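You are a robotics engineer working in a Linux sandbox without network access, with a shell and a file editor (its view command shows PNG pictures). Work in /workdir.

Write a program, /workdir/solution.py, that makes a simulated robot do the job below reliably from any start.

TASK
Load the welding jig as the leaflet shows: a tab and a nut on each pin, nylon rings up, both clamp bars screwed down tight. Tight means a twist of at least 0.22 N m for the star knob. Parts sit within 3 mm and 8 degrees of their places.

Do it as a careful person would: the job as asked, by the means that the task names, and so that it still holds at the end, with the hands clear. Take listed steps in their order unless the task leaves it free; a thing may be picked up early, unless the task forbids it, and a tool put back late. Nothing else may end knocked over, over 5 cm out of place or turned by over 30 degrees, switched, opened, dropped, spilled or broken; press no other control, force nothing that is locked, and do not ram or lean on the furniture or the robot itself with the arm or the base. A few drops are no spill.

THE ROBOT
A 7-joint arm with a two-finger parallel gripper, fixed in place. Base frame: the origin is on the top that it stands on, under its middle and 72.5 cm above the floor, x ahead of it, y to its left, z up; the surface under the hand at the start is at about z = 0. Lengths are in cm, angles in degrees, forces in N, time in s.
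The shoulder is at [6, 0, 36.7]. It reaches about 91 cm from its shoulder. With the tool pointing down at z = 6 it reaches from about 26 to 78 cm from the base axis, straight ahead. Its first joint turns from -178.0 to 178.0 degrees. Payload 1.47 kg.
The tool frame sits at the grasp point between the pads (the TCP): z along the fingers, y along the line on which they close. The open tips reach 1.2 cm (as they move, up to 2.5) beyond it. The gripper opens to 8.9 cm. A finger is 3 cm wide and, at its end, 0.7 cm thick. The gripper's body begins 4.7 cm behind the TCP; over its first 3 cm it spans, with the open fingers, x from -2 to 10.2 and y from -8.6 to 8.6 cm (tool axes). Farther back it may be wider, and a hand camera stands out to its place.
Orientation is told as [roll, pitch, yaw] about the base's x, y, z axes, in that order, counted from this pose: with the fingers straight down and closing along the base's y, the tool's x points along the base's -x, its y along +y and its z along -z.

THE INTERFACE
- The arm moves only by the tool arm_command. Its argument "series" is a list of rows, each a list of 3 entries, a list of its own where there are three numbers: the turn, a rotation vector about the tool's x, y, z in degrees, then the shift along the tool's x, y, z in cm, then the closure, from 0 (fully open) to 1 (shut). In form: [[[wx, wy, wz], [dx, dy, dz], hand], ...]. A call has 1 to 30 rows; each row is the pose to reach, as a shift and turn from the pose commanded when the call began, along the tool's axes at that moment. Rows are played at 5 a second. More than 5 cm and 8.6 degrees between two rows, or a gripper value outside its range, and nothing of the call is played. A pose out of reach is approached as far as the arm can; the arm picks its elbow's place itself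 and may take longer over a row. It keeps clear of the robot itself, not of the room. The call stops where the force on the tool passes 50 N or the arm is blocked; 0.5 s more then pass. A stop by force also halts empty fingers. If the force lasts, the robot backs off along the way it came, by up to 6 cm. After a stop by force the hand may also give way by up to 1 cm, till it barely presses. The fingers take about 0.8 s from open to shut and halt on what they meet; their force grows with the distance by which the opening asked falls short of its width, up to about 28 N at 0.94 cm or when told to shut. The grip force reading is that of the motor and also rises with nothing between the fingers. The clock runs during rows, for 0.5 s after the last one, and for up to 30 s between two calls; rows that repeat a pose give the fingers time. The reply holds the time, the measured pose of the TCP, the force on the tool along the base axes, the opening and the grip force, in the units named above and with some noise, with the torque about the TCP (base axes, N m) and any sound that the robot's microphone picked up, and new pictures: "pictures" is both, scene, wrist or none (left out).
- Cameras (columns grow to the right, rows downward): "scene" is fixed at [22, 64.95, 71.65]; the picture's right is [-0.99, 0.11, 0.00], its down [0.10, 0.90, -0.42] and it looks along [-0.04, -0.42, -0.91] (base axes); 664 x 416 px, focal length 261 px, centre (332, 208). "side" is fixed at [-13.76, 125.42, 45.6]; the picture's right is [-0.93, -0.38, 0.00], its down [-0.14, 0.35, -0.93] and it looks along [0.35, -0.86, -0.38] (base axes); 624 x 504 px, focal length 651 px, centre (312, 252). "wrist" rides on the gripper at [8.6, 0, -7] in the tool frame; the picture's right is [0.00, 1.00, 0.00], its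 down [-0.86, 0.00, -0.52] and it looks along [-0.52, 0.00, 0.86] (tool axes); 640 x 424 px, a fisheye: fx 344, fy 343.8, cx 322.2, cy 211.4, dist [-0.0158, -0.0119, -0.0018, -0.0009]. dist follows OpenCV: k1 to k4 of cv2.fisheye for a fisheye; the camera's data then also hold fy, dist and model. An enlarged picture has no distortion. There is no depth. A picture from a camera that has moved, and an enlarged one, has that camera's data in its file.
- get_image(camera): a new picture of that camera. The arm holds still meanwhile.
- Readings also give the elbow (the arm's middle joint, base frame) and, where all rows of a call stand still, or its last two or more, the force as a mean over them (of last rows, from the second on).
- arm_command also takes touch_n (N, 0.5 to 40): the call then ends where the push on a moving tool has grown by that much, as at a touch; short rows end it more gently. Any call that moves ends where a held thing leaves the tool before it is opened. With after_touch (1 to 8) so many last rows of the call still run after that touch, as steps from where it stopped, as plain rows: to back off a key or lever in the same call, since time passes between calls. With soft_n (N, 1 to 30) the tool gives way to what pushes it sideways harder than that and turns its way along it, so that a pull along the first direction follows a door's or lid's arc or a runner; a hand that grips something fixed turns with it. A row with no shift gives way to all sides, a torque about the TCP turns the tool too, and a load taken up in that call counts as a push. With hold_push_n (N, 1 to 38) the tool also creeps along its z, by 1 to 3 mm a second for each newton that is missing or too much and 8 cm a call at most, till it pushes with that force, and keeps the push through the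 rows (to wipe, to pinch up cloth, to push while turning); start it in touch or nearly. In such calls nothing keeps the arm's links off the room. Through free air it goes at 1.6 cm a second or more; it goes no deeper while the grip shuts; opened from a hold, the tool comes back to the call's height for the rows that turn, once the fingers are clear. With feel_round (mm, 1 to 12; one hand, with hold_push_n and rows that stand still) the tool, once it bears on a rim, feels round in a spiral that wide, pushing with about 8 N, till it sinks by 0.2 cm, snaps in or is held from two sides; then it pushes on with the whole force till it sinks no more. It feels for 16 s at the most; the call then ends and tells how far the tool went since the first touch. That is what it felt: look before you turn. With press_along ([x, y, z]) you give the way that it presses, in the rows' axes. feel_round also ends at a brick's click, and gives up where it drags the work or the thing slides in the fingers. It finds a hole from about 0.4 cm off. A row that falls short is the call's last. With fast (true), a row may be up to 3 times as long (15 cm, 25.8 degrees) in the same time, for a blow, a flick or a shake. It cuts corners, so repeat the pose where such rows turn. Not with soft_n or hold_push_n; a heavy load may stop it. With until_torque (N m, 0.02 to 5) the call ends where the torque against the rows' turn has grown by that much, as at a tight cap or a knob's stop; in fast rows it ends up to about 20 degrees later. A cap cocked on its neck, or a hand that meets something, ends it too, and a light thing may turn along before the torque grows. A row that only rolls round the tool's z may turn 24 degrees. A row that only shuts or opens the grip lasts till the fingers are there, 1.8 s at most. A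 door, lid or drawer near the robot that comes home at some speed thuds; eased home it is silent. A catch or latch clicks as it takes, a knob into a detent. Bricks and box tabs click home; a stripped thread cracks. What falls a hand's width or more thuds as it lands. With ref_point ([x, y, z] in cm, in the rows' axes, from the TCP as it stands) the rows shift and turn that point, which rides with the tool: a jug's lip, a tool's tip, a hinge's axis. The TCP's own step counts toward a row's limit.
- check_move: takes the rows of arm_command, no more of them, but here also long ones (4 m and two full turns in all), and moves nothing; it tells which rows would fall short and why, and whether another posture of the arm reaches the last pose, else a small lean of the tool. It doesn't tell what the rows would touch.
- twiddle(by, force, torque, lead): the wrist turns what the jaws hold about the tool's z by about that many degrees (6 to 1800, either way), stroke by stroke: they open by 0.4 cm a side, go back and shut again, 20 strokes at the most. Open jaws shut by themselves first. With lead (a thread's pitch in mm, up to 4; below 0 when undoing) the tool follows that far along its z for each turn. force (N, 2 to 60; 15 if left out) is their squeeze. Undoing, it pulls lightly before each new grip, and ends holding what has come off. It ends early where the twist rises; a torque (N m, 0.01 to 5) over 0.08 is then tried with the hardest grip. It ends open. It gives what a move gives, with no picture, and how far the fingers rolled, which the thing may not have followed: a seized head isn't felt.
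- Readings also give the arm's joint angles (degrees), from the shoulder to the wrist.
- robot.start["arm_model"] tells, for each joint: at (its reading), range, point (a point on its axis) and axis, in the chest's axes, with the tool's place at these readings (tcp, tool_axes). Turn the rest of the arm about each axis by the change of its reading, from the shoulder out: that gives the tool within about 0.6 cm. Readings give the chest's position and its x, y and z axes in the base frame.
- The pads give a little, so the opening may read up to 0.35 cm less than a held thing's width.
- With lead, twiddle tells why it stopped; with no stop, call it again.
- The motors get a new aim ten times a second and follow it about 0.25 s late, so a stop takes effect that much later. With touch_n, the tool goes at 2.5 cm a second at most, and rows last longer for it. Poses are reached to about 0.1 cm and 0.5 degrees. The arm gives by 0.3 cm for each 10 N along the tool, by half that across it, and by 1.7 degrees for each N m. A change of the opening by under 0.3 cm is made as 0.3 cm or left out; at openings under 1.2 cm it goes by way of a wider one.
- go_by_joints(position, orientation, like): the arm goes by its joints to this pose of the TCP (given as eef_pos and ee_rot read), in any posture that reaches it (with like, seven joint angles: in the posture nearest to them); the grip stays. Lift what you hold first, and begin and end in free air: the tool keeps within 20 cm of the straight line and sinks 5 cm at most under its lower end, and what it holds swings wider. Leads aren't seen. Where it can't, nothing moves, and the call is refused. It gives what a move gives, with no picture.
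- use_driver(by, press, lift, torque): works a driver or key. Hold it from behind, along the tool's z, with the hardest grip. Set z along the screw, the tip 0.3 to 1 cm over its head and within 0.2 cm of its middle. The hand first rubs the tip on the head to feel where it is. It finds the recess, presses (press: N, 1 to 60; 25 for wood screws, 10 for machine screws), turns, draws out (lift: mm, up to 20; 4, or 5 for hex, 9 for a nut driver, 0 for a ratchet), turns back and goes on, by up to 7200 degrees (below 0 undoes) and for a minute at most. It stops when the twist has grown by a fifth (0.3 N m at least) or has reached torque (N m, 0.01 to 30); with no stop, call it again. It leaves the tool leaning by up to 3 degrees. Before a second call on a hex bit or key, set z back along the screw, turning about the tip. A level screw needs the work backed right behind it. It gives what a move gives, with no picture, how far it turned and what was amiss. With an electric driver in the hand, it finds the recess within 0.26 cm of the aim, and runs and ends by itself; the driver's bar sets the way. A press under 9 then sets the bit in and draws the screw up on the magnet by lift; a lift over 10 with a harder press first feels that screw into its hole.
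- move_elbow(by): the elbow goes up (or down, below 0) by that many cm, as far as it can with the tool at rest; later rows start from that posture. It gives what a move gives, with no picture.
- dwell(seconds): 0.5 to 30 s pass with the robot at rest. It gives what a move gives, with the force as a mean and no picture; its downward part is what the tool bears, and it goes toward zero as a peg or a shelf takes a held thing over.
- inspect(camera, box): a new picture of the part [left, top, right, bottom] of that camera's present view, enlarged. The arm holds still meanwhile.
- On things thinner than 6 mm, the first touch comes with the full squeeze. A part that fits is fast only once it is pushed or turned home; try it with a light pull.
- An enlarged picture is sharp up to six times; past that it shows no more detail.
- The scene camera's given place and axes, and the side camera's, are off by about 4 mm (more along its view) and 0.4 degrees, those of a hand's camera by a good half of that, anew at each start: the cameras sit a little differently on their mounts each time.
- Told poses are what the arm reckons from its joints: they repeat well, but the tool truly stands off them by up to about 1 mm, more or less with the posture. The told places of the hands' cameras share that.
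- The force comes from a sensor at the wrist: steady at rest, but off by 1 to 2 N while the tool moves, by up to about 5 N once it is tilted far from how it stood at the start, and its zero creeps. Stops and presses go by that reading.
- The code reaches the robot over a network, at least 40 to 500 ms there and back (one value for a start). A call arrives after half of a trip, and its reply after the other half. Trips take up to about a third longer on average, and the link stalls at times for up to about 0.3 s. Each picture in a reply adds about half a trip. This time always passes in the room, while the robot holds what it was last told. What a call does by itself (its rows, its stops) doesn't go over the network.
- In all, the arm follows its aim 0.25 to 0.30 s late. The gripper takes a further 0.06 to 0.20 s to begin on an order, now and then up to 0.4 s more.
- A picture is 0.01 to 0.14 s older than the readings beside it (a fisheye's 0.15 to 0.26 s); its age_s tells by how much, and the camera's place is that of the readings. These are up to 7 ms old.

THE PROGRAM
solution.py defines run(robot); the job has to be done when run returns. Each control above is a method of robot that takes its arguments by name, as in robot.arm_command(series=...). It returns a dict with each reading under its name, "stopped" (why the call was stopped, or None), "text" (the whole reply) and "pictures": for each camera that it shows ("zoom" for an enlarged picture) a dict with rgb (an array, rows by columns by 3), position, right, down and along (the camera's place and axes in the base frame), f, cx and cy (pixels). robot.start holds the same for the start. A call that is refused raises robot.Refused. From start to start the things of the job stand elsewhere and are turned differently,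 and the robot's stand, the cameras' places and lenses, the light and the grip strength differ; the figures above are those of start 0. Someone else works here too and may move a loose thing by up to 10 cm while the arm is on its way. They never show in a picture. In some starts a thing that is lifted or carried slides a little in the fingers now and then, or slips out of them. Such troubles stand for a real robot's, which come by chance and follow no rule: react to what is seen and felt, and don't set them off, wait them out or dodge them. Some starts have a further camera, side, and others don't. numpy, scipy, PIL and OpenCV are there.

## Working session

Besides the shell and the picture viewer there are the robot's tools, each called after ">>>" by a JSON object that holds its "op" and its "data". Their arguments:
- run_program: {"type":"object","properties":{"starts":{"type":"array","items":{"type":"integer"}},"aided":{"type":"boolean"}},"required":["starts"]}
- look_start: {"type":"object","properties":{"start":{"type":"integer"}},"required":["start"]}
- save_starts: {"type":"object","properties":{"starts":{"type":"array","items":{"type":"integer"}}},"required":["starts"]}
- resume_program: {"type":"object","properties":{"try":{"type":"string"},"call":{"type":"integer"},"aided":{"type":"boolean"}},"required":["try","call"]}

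Start 0 reads:
clock: 0.0
eef_pos: [-7.06, 47.27, 33.1]
ee_rot: [0.0, 0.0, 0.0]
ft_force: [0.0, 0.0, 0.0]
torque: [0.0, 0.0, 0.0]
width: 8.9
gripper_force: 0.1
joint angles: [99.0, 3.9, 6.7, 111.7, -0.5, 64.4, -74.2]
elbow: [4.31, 7.0, 65.6]
chest position: [-0.01, -0.01, 36.69]
chest axes: [[1.0, -0.0002, 0.0], [0.0002, 1.0, 0.0], [0.0, 0.0, 1.0]]
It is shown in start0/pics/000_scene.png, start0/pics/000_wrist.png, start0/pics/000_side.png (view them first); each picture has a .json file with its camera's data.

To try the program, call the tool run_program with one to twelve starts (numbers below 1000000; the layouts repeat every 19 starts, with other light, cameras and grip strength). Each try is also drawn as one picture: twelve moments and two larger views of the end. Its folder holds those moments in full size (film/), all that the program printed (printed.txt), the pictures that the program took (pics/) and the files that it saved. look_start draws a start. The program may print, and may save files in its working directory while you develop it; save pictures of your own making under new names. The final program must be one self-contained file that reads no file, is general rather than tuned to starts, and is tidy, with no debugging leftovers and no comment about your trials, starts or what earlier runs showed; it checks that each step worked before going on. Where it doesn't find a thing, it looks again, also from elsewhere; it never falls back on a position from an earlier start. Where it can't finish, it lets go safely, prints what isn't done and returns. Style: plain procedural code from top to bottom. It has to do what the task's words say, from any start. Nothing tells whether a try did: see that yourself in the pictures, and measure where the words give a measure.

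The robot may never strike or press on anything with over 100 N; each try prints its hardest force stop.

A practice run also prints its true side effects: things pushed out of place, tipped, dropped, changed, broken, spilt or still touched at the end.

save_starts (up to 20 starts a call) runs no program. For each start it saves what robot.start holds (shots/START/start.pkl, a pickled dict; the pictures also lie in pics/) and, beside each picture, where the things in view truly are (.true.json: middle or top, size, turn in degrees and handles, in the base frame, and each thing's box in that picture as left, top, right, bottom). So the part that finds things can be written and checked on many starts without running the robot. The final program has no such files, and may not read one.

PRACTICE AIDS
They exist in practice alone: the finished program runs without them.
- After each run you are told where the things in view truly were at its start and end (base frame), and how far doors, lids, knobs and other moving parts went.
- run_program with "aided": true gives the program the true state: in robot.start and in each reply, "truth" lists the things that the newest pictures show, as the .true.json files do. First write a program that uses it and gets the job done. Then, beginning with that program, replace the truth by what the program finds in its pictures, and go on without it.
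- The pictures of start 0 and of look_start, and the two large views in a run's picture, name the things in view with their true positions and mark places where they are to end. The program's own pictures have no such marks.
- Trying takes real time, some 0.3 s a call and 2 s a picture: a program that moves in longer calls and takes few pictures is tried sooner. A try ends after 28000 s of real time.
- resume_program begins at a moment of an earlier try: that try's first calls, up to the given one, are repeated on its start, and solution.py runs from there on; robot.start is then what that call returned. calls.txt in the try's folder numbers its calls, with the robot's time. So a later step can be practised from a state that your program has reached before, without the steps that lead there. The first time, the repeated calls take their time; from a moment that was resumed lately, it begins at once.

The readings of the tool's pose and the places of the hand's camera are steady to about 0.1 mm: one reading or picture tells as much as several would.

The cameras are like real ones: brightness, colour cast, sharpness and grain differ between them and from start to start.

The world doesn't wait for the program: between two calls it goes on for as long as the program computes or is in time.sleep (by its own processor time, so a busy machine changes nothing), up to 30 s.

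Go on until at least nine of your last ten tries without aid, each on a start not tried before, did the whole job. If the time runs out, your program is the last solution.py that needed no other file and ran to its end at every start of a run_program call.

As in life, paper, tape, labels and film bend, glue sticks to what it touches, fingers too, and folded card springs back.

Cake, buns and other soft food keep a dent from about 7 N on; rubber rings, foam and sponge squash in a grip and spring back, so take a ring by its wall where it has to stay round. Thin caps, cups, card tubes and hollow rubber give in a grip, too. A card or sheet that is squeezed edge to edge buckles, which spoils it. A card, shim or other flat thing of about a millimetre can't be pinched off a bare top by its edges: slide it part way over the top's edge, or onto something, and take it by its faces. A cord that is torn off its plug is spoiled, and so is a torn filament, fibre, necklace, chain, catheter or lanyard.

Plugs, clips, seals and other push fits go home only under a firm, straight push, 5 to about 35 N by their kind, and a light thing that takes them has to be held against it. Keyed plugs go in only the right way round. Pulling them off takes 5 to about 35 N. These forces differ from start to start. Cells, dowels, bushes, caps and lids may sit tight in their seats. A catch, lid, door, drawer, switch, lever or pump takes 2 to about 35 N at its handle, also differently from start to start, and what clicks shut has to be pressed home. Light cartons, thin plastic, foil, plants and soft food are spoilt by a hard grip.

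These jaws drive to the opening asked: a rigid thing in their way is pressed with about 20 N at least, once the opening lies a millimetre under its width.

```bash
cd /workdir; ls -laR . | head -50; for f in start0/pics/*.json; do echo $f; cat $f; echo; done; nproc; free -g; python3 -c "import cv2, scipy, numpy; print(cv2.__version__, scipy.__version__, numpy.__version__)"
```

```text
.:
total 16
drwxr-xr-x  4 agent agent 4096 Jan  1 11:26 .
drwxr-xr-x 22 root  root  4096 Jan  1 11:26 ..
drwxr-xr-x  2 agent agent 4096 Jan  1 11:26 pics
drwxr-xr-x  3 agent agent 4096 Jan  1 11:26 start0

./pics:
total 8
drwxr-xr-x 2 agent agent 4096 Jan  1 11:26 .
drwxr-xr-x 4 agent agent 4096 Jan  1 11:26 ..

./start0:
total 12
drwxr-xr-x 3 agent agent 4096 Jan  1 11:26 .
drwxr-xr-x 4 agent agent 4096 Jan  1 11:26 ..
drwxr-xr-x 2 agent agent 4096 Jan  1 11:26 pics

./start0/pics:
total 1128
drwxr-xr-x 2 agent agent   4096 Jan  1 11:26 .
drwxr-xr-x 3 agent agent   4096 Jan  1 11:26 ..
-rw-r--r-- 1 agent agent    194 Jan  1  1970 000_scene.json
-rw-r--r-- 1 agent agent 383548 Jan  1  1970 000_scene.png
-rw-r--r-- 1 agent agent    196 Jan  1  1970 000_side.json
-rw-r--r-- 1 agent agent 367862 Jan  1  1970 000_side.png
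-rw-r--r-- 1 agent agent    269 Jan  1  1970 000_wrist.json
-rw-r--r-- 1 agent agent 377979 Jan  1  1970 000_wrist.png
start0/pics/000_scene.json
{"position": [22.0, 64.95, 71.65], "right": [-0.9944, 0.1057, 0.0], "down": [0.0959, 0.9017, -0.4216], "along": [-0.0446, -0.4192, -0.9068], "f": 261.1, "cx": 332.0, "cy": 208.0, "age_s": 0.066}
start0/pics/000_side.json
{"position": [-13.76, 125.42, 45.6], "right": [-0.9267, -0.3758, 0.0], "down": [-0.1412, 0.3482, -0.9267], "along": [0.3483, -0.8588, -0.3758], "f": 651.4, "cx": 312.0, "cy": 252.0, "age_s": 0.04}
start0/pics/000_wrist.json
{"position": [-15.57, 47.26, 40.12], "right": [-0.0017, 1.0, 0.0011], "down": [0.856, 0.0009, 0.5169], "along": [0.517, 0.0018, -0.856], "f": 344.0, "cx": 322.2, "cy": 211.4, "fy": 343.8, "dist": [-0.0158, -0.0119, -0.0018, -0.0009], "model": "fisheye", "age_s": 0.204}
2
               total        used        free      shared  buff/cache   available
Mem:               3           0           3           0           0           3
Swap:              0           0           0
4.12.0 1.16.1 2.3.5
```

View /workdir/start0/pics/000_scene.png

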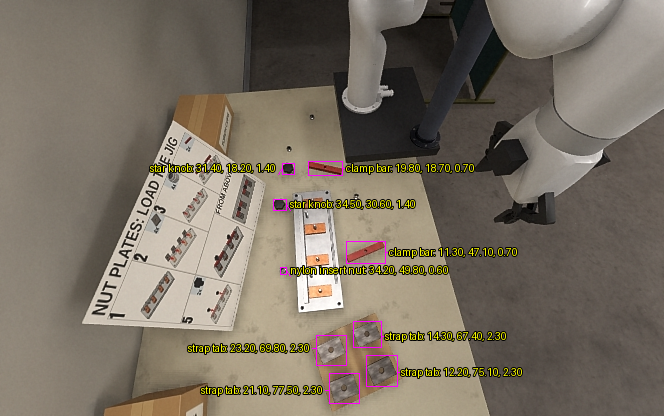

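View /workdir/start0/pics/000_wrist.png

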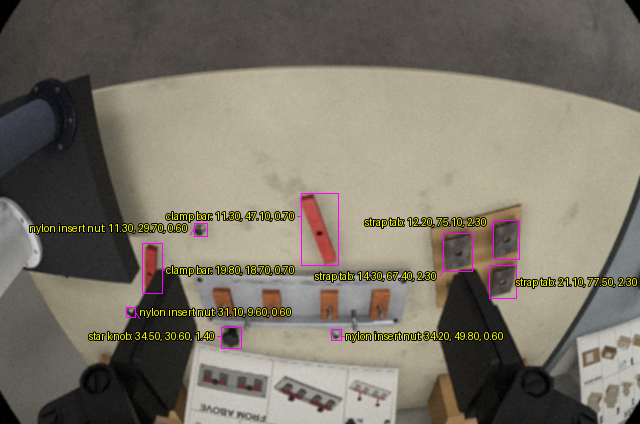

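View /workdir/start0/pics/000_side.png

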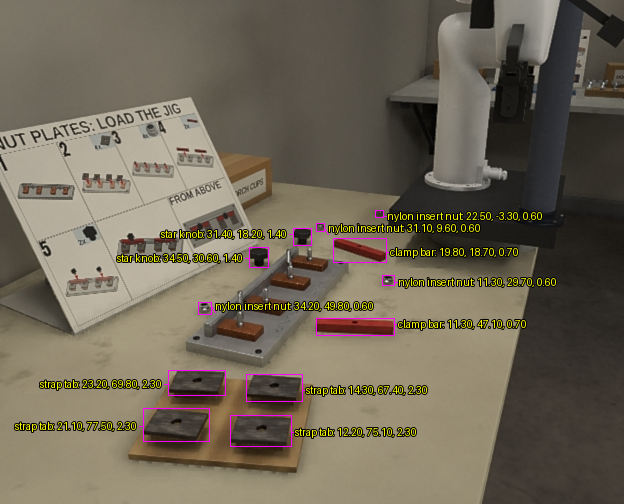

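>>> {"op": "save_starts", "data": {"starts": [0,1,2,3,4,5,6,7,8,9,10,11,12,13,14,15,16,17,18]}}

```text
shots/0: start.pkl, pics/000_scene.true.json, pics/000_wrist.true.json, pics/000_side.true.json
shots/1: start.pkl, pics/000_scene.true.json, pics/000_wrist.true.json, pics/000_side.true.json
shots/2: start.pkl, pics/000_scene.true.json, pics/000_wrist.true.json, pics/000_side.true.json
shots/3: start.pkl, pics/000_scene.true.json, pics/000_wrist.true.json, pics/000_side.true.json
shots/4: start.pkl, pics/000_scene.true.json, pics/000_wrist.true.json, pics/000_side.true.json
shots/5: start.pkl, pics/000_scene.true.json, pics/000_wrist.true.json, pics/000_side.true.json
shots/6: start.pkl, pics/000_scene.true.json, pics/000_wrist.true.json, pics/000_side.true.json
shots/7: start.pkl, pics/000_scene.true.json, pics/000_wrist.true.json, pics/000_side.true.json
shots/8: start.pkl, pics/000_scene.true.json, pics/000_wrist.true.json, pics/000_side.true.json
shots/9: start.pkl, pics/000_scene.true.json, pics/000_wrist.true.json, pics/000_side.true.json
shots/10: start.pkl, pics/000_scene.true.json, pics/000_wrist.true.json, pics/000_side.true.json
shots/11: start.pkl, pics/000_scene.true.json, pics/000_wrist.true.json, pics/000_side.true.json
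shots/12: start.pkl, pics/000_scene.true.json, pics/000_wrist.true.json, pics/000_side.true.json
shots/13: start.pkl, pics/000_scene.true.json, pics/000_wrist.true.json, pics/000_side.true.json
shots/14: start.pkl, pics/000_scene.true.json, pics/000_wrist.true.json, pics/000_side.true.json
shots/15: start.pkl, pics/000_scene.true.json, pics/000_wrist.true.json, pics/000_side.true.json
shots/16: start.pkl, pics/000_scene.true.json, pics/000_wrist.true.json, pics/000_side.true.json
shots/17: start.pkl, pics/000_scene.true.json, pics/000_wrist.true.json, pics/000_side.true.json
shots/18: start.pkl, pics/000_scene.true.json, pics/000_wrist.true.json, pics/000_side.true.json
```

>>> {"op": "look_start", "data": {"start": 1}}

```text
clock: 0.0
eef_pos: [32.26, 42.54, 31.07]
ee_rot: [0.0, 0.0, 0.0]
ft_force: [0.0, 0.0, 0.0]
torque: [0.0, 0.0, 0.0]
width: 8.88
gripper_force: 0.0
joint angles: [52.7, 6.6, 5.9, 111.8, -0.8, 61.7, -121.2]
elbow: [10.8, 7.09, 65.21]
chest position: [0.0, -0.02, 36.7]
chest axes: [[1.0, 0.0002, 0.0], [-0.0002, 1.0, 0.0], [0.0, 0.0, 1.0]]
pictures: runs/002_start1/pics/000_scene.png, runs/002_start1/pics/000_wrist.png, runs/002_start1/pics/000_side.png
```

```bash
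cd /workdir; ls -R shots/0 runs; cat shots/0/pics/000_scene.true.json; echo; python3 -c "
import pickle
d=pickle.load(open('shots/0/start.pkl','rb'))
for k,v in d.items():
    if k=='pictures':
        for c,p in v.items():
            print(c,{a:(b.shape if a=='rgb' else b) for a,b in p.items()})
    else: print(k,':',v)
"
```

```text
runs:
002_start1

runs/002_start1:
pics

runs/002_start1/pics:
000_scene.json
000_scene.png
000_side.json
000_side.png
000_wrist.json
000_wrist.png

shots/0:
pics
start.pkl

shots/0/pics:
000_scene.json
000_scene.png
000_scene.true.json
000_side.json
000_side.png
000_side.true.json
000_wrist.json
000_wrist.png
000_wrist.true.json
{"time_s": 0.0, "things": [{"name": "strap tab", "centre": [12.2, 75.1, 2.3], "size": [5.8, 4.0, 0.6], "yaw": 17.0, "tilt": 0, "foot_top_z": [2.0, 2.6], "box": [366, 355, 397, 386]}, {"name": "nylon insert nut", "centre": [22.5, -3.3, 0.6], "size": [1.9, 1.6, 1.2], "yaw": -80.0, "tilt": 0, "foot_top_z": [0.0, 1.2]}, {"name": "strap tab", "centre": [21.1, 77.5, 2.3], "size": [5.8, 4.0, 0.6], "yaw": 12.0, "tilt": 0, "foot_top_z": [2.0, 2.6], "box": [329, 373, 359, 403]}, {"name": "nylon insert nut", "centre": [31.1, 9.6, 0.6], "size": [1.9, 1.6, 1.2], "yaw": 166.0, "tilt": 0, "foot_top_z": [0.0, 1.2]}, {"name": "strap tab", "centre": [14.3, 67.4, 2.3], "size": [5.8, 4.0, 0.6], "yaw": 14.0, "tilt": 0, "foot_top_z": [2.0, 2.6], "box": [353, 321, 381, 347]}, {"name": "nylon insert nut", "centre": [34.2, 49.8, 0.6], "size": [1.9, 1.6, 1.2], "yaw": 24.0, "tilt": 0, "foot_top_z": [0.0, 1.2], "box": [280, 267, 286, 274]}, {"name": "strap tab", "centre": [23.2, 69.8, 2.3], "size": [5.8, 4.0, 0.6], "yaw": 18.0, "tilt": 0, "foot_top_z": [2.0, 2.6], "box": [316, 335, 346, 365]}, {"name": "nylon insert nut", "centre": [11.3, 29.7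, 0.6], "size": [1.9, 1.6, 1.2], "yaw": -108.0, "tilt": 0, "foot_top_z": [0.0, 1.2]}, {"name": "clamp bar", "centre": [11.3, 47.1, 0.7], "size": [11.0, 1.8, 1.4], "yaw": -163.0, "tilt": 0, "foot_top_z": [0.0, 1.4], "box": [346, 241, 385, 263]}, {"name": "clamp bar", "centre": [19.8, 18.7, 0.7], "size": [11.0, 1.8, 1.4], "yaw": 160.0, "tilt": 0, "foot_top_z": [0.0, 1.4], "box": [308, 161, 342, 175]}, {"name": "star knob", "centre": [31.4, 18.2, 1.4], "size": [3.6, 3.6, 2.7], "yaw": 40.0, "tilt": 0, "foot_top_z": [0.0, 2.7], "box": [282, 163, 294, 174]}, {"name": "star knob", "centre": [34.5, 30.6, 1.4], "size": [3.6, 3.6, 2.7], "yaw": -124.0, "tilt": 0, "foot_top_z": [0.0, 2.7], "box": [273, 199, 286, 210]}]}
stopped : None
text : clock: 0.0
eef_pos: [-7.06, 47.27, 33.1]
ee_rot: [0.0, 0.0, 0.0]
ft_force: [0.0, 0.0, 0.0]
torque: [0.0, 0.0, 0.0]
width: 8.9
gripper_force: 0.1
joint angles: [99.0, 3.9, 6.7, 111.7, -0.5, 64.4, -74.2]
elbow: [4.31, 7.0, 65.6]
chest position: [-0.01, -0.01, 36.69]
chest axes: [[1.0, -0.0002, 0.0], [0.0002, 1.0, 0.0], [0.0, 0.0, 1.0]]
clock : 0.0
eef_pos : [-7.06, 47.27, 33.1]
ee_rot : [0.0, 0.0, 0.0]
ft_force : [0.0, 0.0, 0.0]
torque : [0.0, 0.0, 0.0]
width : 8.9
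gripper_force : 0.1
joint angles : [99.0, 3.9, 6.7, 111.7, -0.5, 64.4, -74.2]
elbow : [4.31, 7.0, 65.6]
chest position : [-0.01, -0.01, 36.69]
chest axes : [[1.0, -0.0002, 0.0], [0.0002, 1.0, 0.0], [0.0, 0.0, 1.0]]
scene {'position': array([22.  , 64.95, 71.65]), 'right': array([-0.9944,  0.1057,  0.    ]), 'down': array([ 0.0959,  0.9017, -0.4216]), 'along': array([-0.0446, -0.4192, -0.9068]), 'f': 261.1, 'cx': 332.0, 'cy': 208.0, 'age_s': 0.066, 'rgb': (416, 664, 3)}
wrist {'position': array([-15.57,  47.26,  40.12]), 'right': array([-0.0017,  1.    ,  0.0011]), 'down': array([0.856 , 0.0009, 0.5169]), 'along': array([ 0.517 ,  0.0018, -0.856 ]), 'f': 344.0, 'cx': 322.2, 'cy': 211.4, 'fy': 343.8, 'dist': array([-0.0158, -0.0119, -0.0018, -0.0009]), 'model': 'fisheye', 'age_s': 0.204, 'rgb': (424, 640, 3)}
side {'position': array([-13.76, 125.42,  45.6 ]), 'right': array([-0.9267, -0.3758,  0.    ]), 'down': array([-0.1412,  0.3482, -0.9267]), 'along': array([ 0.3483, -0.8588, -0.3758]), 'f': 651.4, 'cx': 312.0, 'cy': 252.0, 'age_s': 0.04, 'rgb': (504, 624, 3)}
arm_model : {'at': [98.98, 3.89, 6.65, 111.72, -0.5, 64.4, -74.16], 'range': [[-175.0, 175.0], [-116.0, 118.0], [-175.0, 175.0], [-3.0, 181.0], [-175.0, 175.0], [-95.0, 178.0], [-175.0, 175.0]], 'point': [[6.0, 0.0, 0.0], [6.0, 0.0, 0.0], [5.69, 1.96, 29.24], [4.28, 7.01, 28.88], [-5.0, 39.97, 21.08], [-5.0, 39.97, 21.08], [-7.07, 47.28, 11.39]], 'axis': [[0.0, 0.0, 1.0], [-0.9877, -0.1561, 0.0], [-0.0106, 0.067, 0.9977], [-0.9631, -0.2692, 0.0079], [-0.2461, 0.8678, -0.4318], [-0.9621, -0.2728, 0.0], [-0.0001, 0.0004, -1.0]], 'slides': [False, False, False, False, False, False, False], 'tcp': [-7.07, 47.29, -3.59], 'tool_axes': [[-1.0, 0.0002, 0.0001], [0.0002, 1.0, 0.0004], [-0.0001, 0.0004, -1.0]]}
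```

View /workdir/runs/002_start1/pics/000_scene.png

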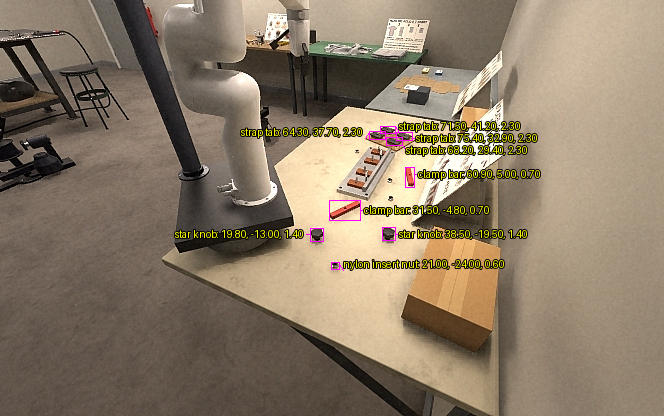

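View /workdir/runs/002_start1/pics/000_side.png

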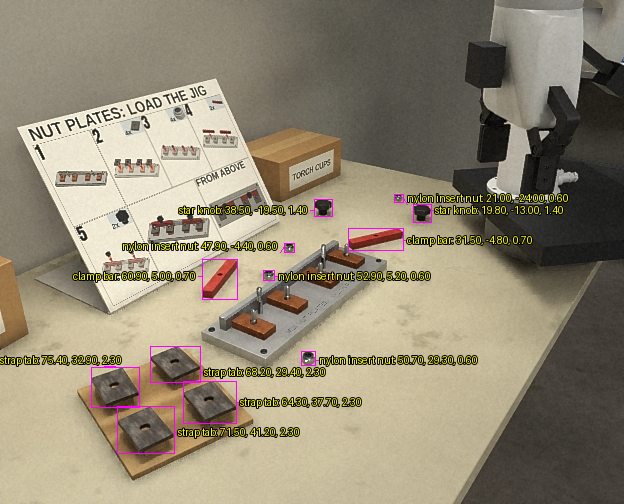

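```bash
cd /workdir; mkdir -p tmp; cat > sheet.py <<'E'
import pickle, numpy as np, cv2, json
for cam in ['scene','wrist','side']:
    ims=[]
    for s in range(19):
        d=pickle.load(open(f'shots/{s}/start.pkl','rb'))
        p=d['pictures'].get(cam)
        im=np.zeros((424,664,3),np.uint8)
        if p is not None:
            r=p['rgb']; k=min(424/r.shape[0],664/r.shape[1]); r=cv2.resize(r,None,fx=k,fy=k); im[:r.shape[0],:r.shape[1]]=r
            print(s,cam,p['rgb'].shape,np.round(p['position'],1),p['f'],p.get('model'),p.get('dist'), d['eef_pos'] if cam=='wrist' else '')
        cv2.putText(im,str(s),(10,30),0,1,(255,255,0),2)
        ims.append(im)
    ims.append(ims[0]*0)
    for part,(a,b) in enumerate([(0,9),(9,20)]):
        L=ims[a:b]
        while len(L)%3: L.append(ims[0]*0)
        cv2.imwrite(f'tmp/sheet_{cam}{part}.png',np.vstack([np.hstack(L[i:i+3]) for i in range(0,len(L),3)])[...,::-1])
E
python3 sheet.py
```

```text
0 scene (416, 664, 3) [22.  65.  71.6] 261.1 None None 
1 scene (416, 664, 3) [  5.  -64.9  55.7] 271.4 None None 
2 scene (416, 664, 3) [22.  64.9 55.7] 337.4 None None 
3 scene (416, 664, 3) [  5.  -49.9  71.7] 333.1 None None 
4 scene (416, 664, 3) [  5.  -49.9  71.6] 258.6 None None 
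5 scene (416, 664, 3) [  5.1 -50.   55.6] 271.3 None None 
6 scene (416, 664, 3) [  5.  -64.9  71.7] 222.5 None None 
7 scene (416, 664, 3) [  5.  -50.   71.6] 282.3 None None 
8 scene (416, 664, 3) [ 40.  -50.   71.6] 260.8 None None 
9 scene (416, 664, 3) [ 22.1 -49.9  55.7] 283.7 None None 
10 scene (416, 664, 3) [40.  50.  71.6] 222.5 None None 
11 scene (416, 664, 3) [ 40.  -49.9  55.6] 301.5 None None 
12 scene (416, 664, 3) [40.  64.9 71.6] 260.2 None None 
13 scene (416, 664, 3) [22.  64.9 55.7] 247.5 None None 
14 scene (416, 664, 3) [40.  49.9 55.7] 222.5 None None 
15 scene (416, 664, 3) [ 5.1 65.  71.6] 222.5 None None 
16 scene (416, 664, 3) [ 5.  64.9 71.7] 302.7 None None 
17 scene (416, 664, 3) [ 40.  -49.9  55.7] 323.8 None None 
18 scene (416, 664, 3) [  5.1 -64.9  55.7] 327.4 None None 
0 wrist (424, 640, 3) [-15.6  47.3  40.1] 344.0 fisheye [-0.0158 -0.0119 -0.0018 -0.0009] [-7.06, 47.27, 33.1]
1 wrist (424, 640, 3) [23.7 42.6 38.1] 344.0 fisheye [-0.0158 -0.0119 -0.0018 -0.0009] [32.26, 42.54, 31.07]
2 wrist (424, 640, 3) [ 22.  -21.4  37.9] 344.0 fisheye [-0.0158 -0.0119 -0.0018 -0.0009] [30.53, -21.41, 30.88]
3 wrist (424, 640, 3) [27.7 37.7 35.3] 344.0 fisheye [-0.0158 -0.0119 -0.0018 -0.0009] [36.31, 37.68, 28.28]
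4 wrist (424, 640, 3) [ 33.2 -18.3  43.4] 344.0 fisheye [-0.0158 -0.0119 -0.0018 -0.0009] [41.65, -18.27, 36.37]
5 wrist (424, 640, 3) [ 19.3 -43.   36.6] 344.0 fisheye [-0.0158 -0.0119 -0.0018 -0.0009] [27.94, -43.13, 29.53]
6 wrist (424, 640, 3) [37.7  3.2 39.4] 344.0 fisheye [-0.0158 -0.0119 -0.0018 -0.0009] [46.2, 3.2, 32.32]
7 wrist (424, 640, 3) [ 26.5 -28.1  42.3] 344.0 fisheye [-0.0158 -0.0119 -0.0018 -0.0009] [35.02, -28.1, 35.27]
8 wrist (424, 640, 3) [ 11.2 -30.2  34.1] 344.0 fisheye [-0.0158 -0.0119 -0.0018 -0.0009] [19.79, -30.17, 27.04]
9 wrist (424, 640, 3) [20.4 30.9 33.2] 344.0 fisheye [-0.0158 -0.0119 -0.0018 -0.0009] [28.91, 30.88, 26.14]
10 wrist (424, 640, 3) [36.7  5.1 41.4] 344.0 fisheye [-0.0158 -0.0119 -0.0018 -0.0009] [45.25, 5.2, 34.33]
11 wrist (424, 640, 3) [ 18.1 -38.9  42.5] 344.0 fisheye [-0.0158 -0.0119 -0.0018 -0.0009] [26.69, -38.84, 35.48]
12 wrist (424, 640, 3) [37.4 -6.2 39.2] 344.0 fisheye [-0.0158 -0.0119 -0.0018 -0.0009] [45.89, -6.27, 32.15]
13 wrist (424, 640, 3) [36.8 -9.4 34.6] 344.0 fisheye [-0.0158 -0.0119 -0.0018 -0.0009] [45.34, -9.3, 27.59]
14 wrist (424, 640, 3) [37.3 -6.7 42.1] 344.0 fisheye [-0.0158 -0.0119 -0.0018 -0.0009] [45.82, -6.76, 35.1]
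15 wrist (424, 640, 3) [29.  38.  43.9] 344.0 fisheye [-0.0158 -0.0119 -0.0018 -0.0009] [37.58, 37.94, 36.88]
16 wrist (424, 640, 3) [37.1  8.2 39.8] 344.0 fisheye [-0.0158 -0.0119 -0.0018 -0.0009] [45.65, 8.13, 32.74]
17 wrist (424, 640, 3) [ 18.7 -35.4  43.5] 344.0 fisheye [-0.0158 -0.0119 -0.0018 -0.0009] [27.26, -35.53, 36.46]
18 wrist (424, 640, 3) [11.5 38.8 43.3] 344.0 fisheye [-0.0158 -0.0119 -0.0018 -0.0009] [20.14, 38.79, 36.24]
0 side (504, 624, 3) [-13.8 125.4  45.6] 651.4 None None 
1 side (504, 624, 3) [63.9 98.8 52.2] 641.1 None None 
2 side (504, 624, 3) [53.7 90.6 51.2] 667.0 None None 
3 side (504, 624, 3) [ 71.3 103.4  49.1] 654.2 None None 
4 side (504, 624, 3) [106.4  24.5  57.1] 618.5 None None 
5 side (504, 624, 3) [   6.3 -122.5   54. ] 605.3 None None 
6 side (504, 624, 3) [85.1 86.2 40.3] 654.6 None None 
7 side (504, 624, 3) [66.6 79.5 34.7] 672.4 None None 
8 side (504, 624, 3) [ -18.2 -102.9   48. ] 653.9 None None 
9 side (504, 624, 3) [-24.7 104.4  44.8] 685.7 None None 
10 side (504, 624, 3) [-34.2 122.8  61.5] 692.4 None None 
11 side (504, 624, 3) [103.8  37.8  51.9] 600.7 None None 
12 side (504, 624, 3) [83.8 98.3 41.2] 644.5 None None 
13 side (504, 624, 3) [ 39.3 104.5  55.5] 666.5 None None 
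14 side (504, 624, 3) [110.3 -39.6  34. ] 576.8 None None 
15 side (504, 624, 3) [ -6.4 132.8  40.4] 668.9 None None 
16 side (504, 624, 3) [106.4  90.   49.8] 635.2 None None 
17 side (504, 624, 3) [126.1   4.1  52.3] 612.3 None None 
18 side (504, 624, 3) [ 80.  101.7  58. ] 586.4 None None 
```

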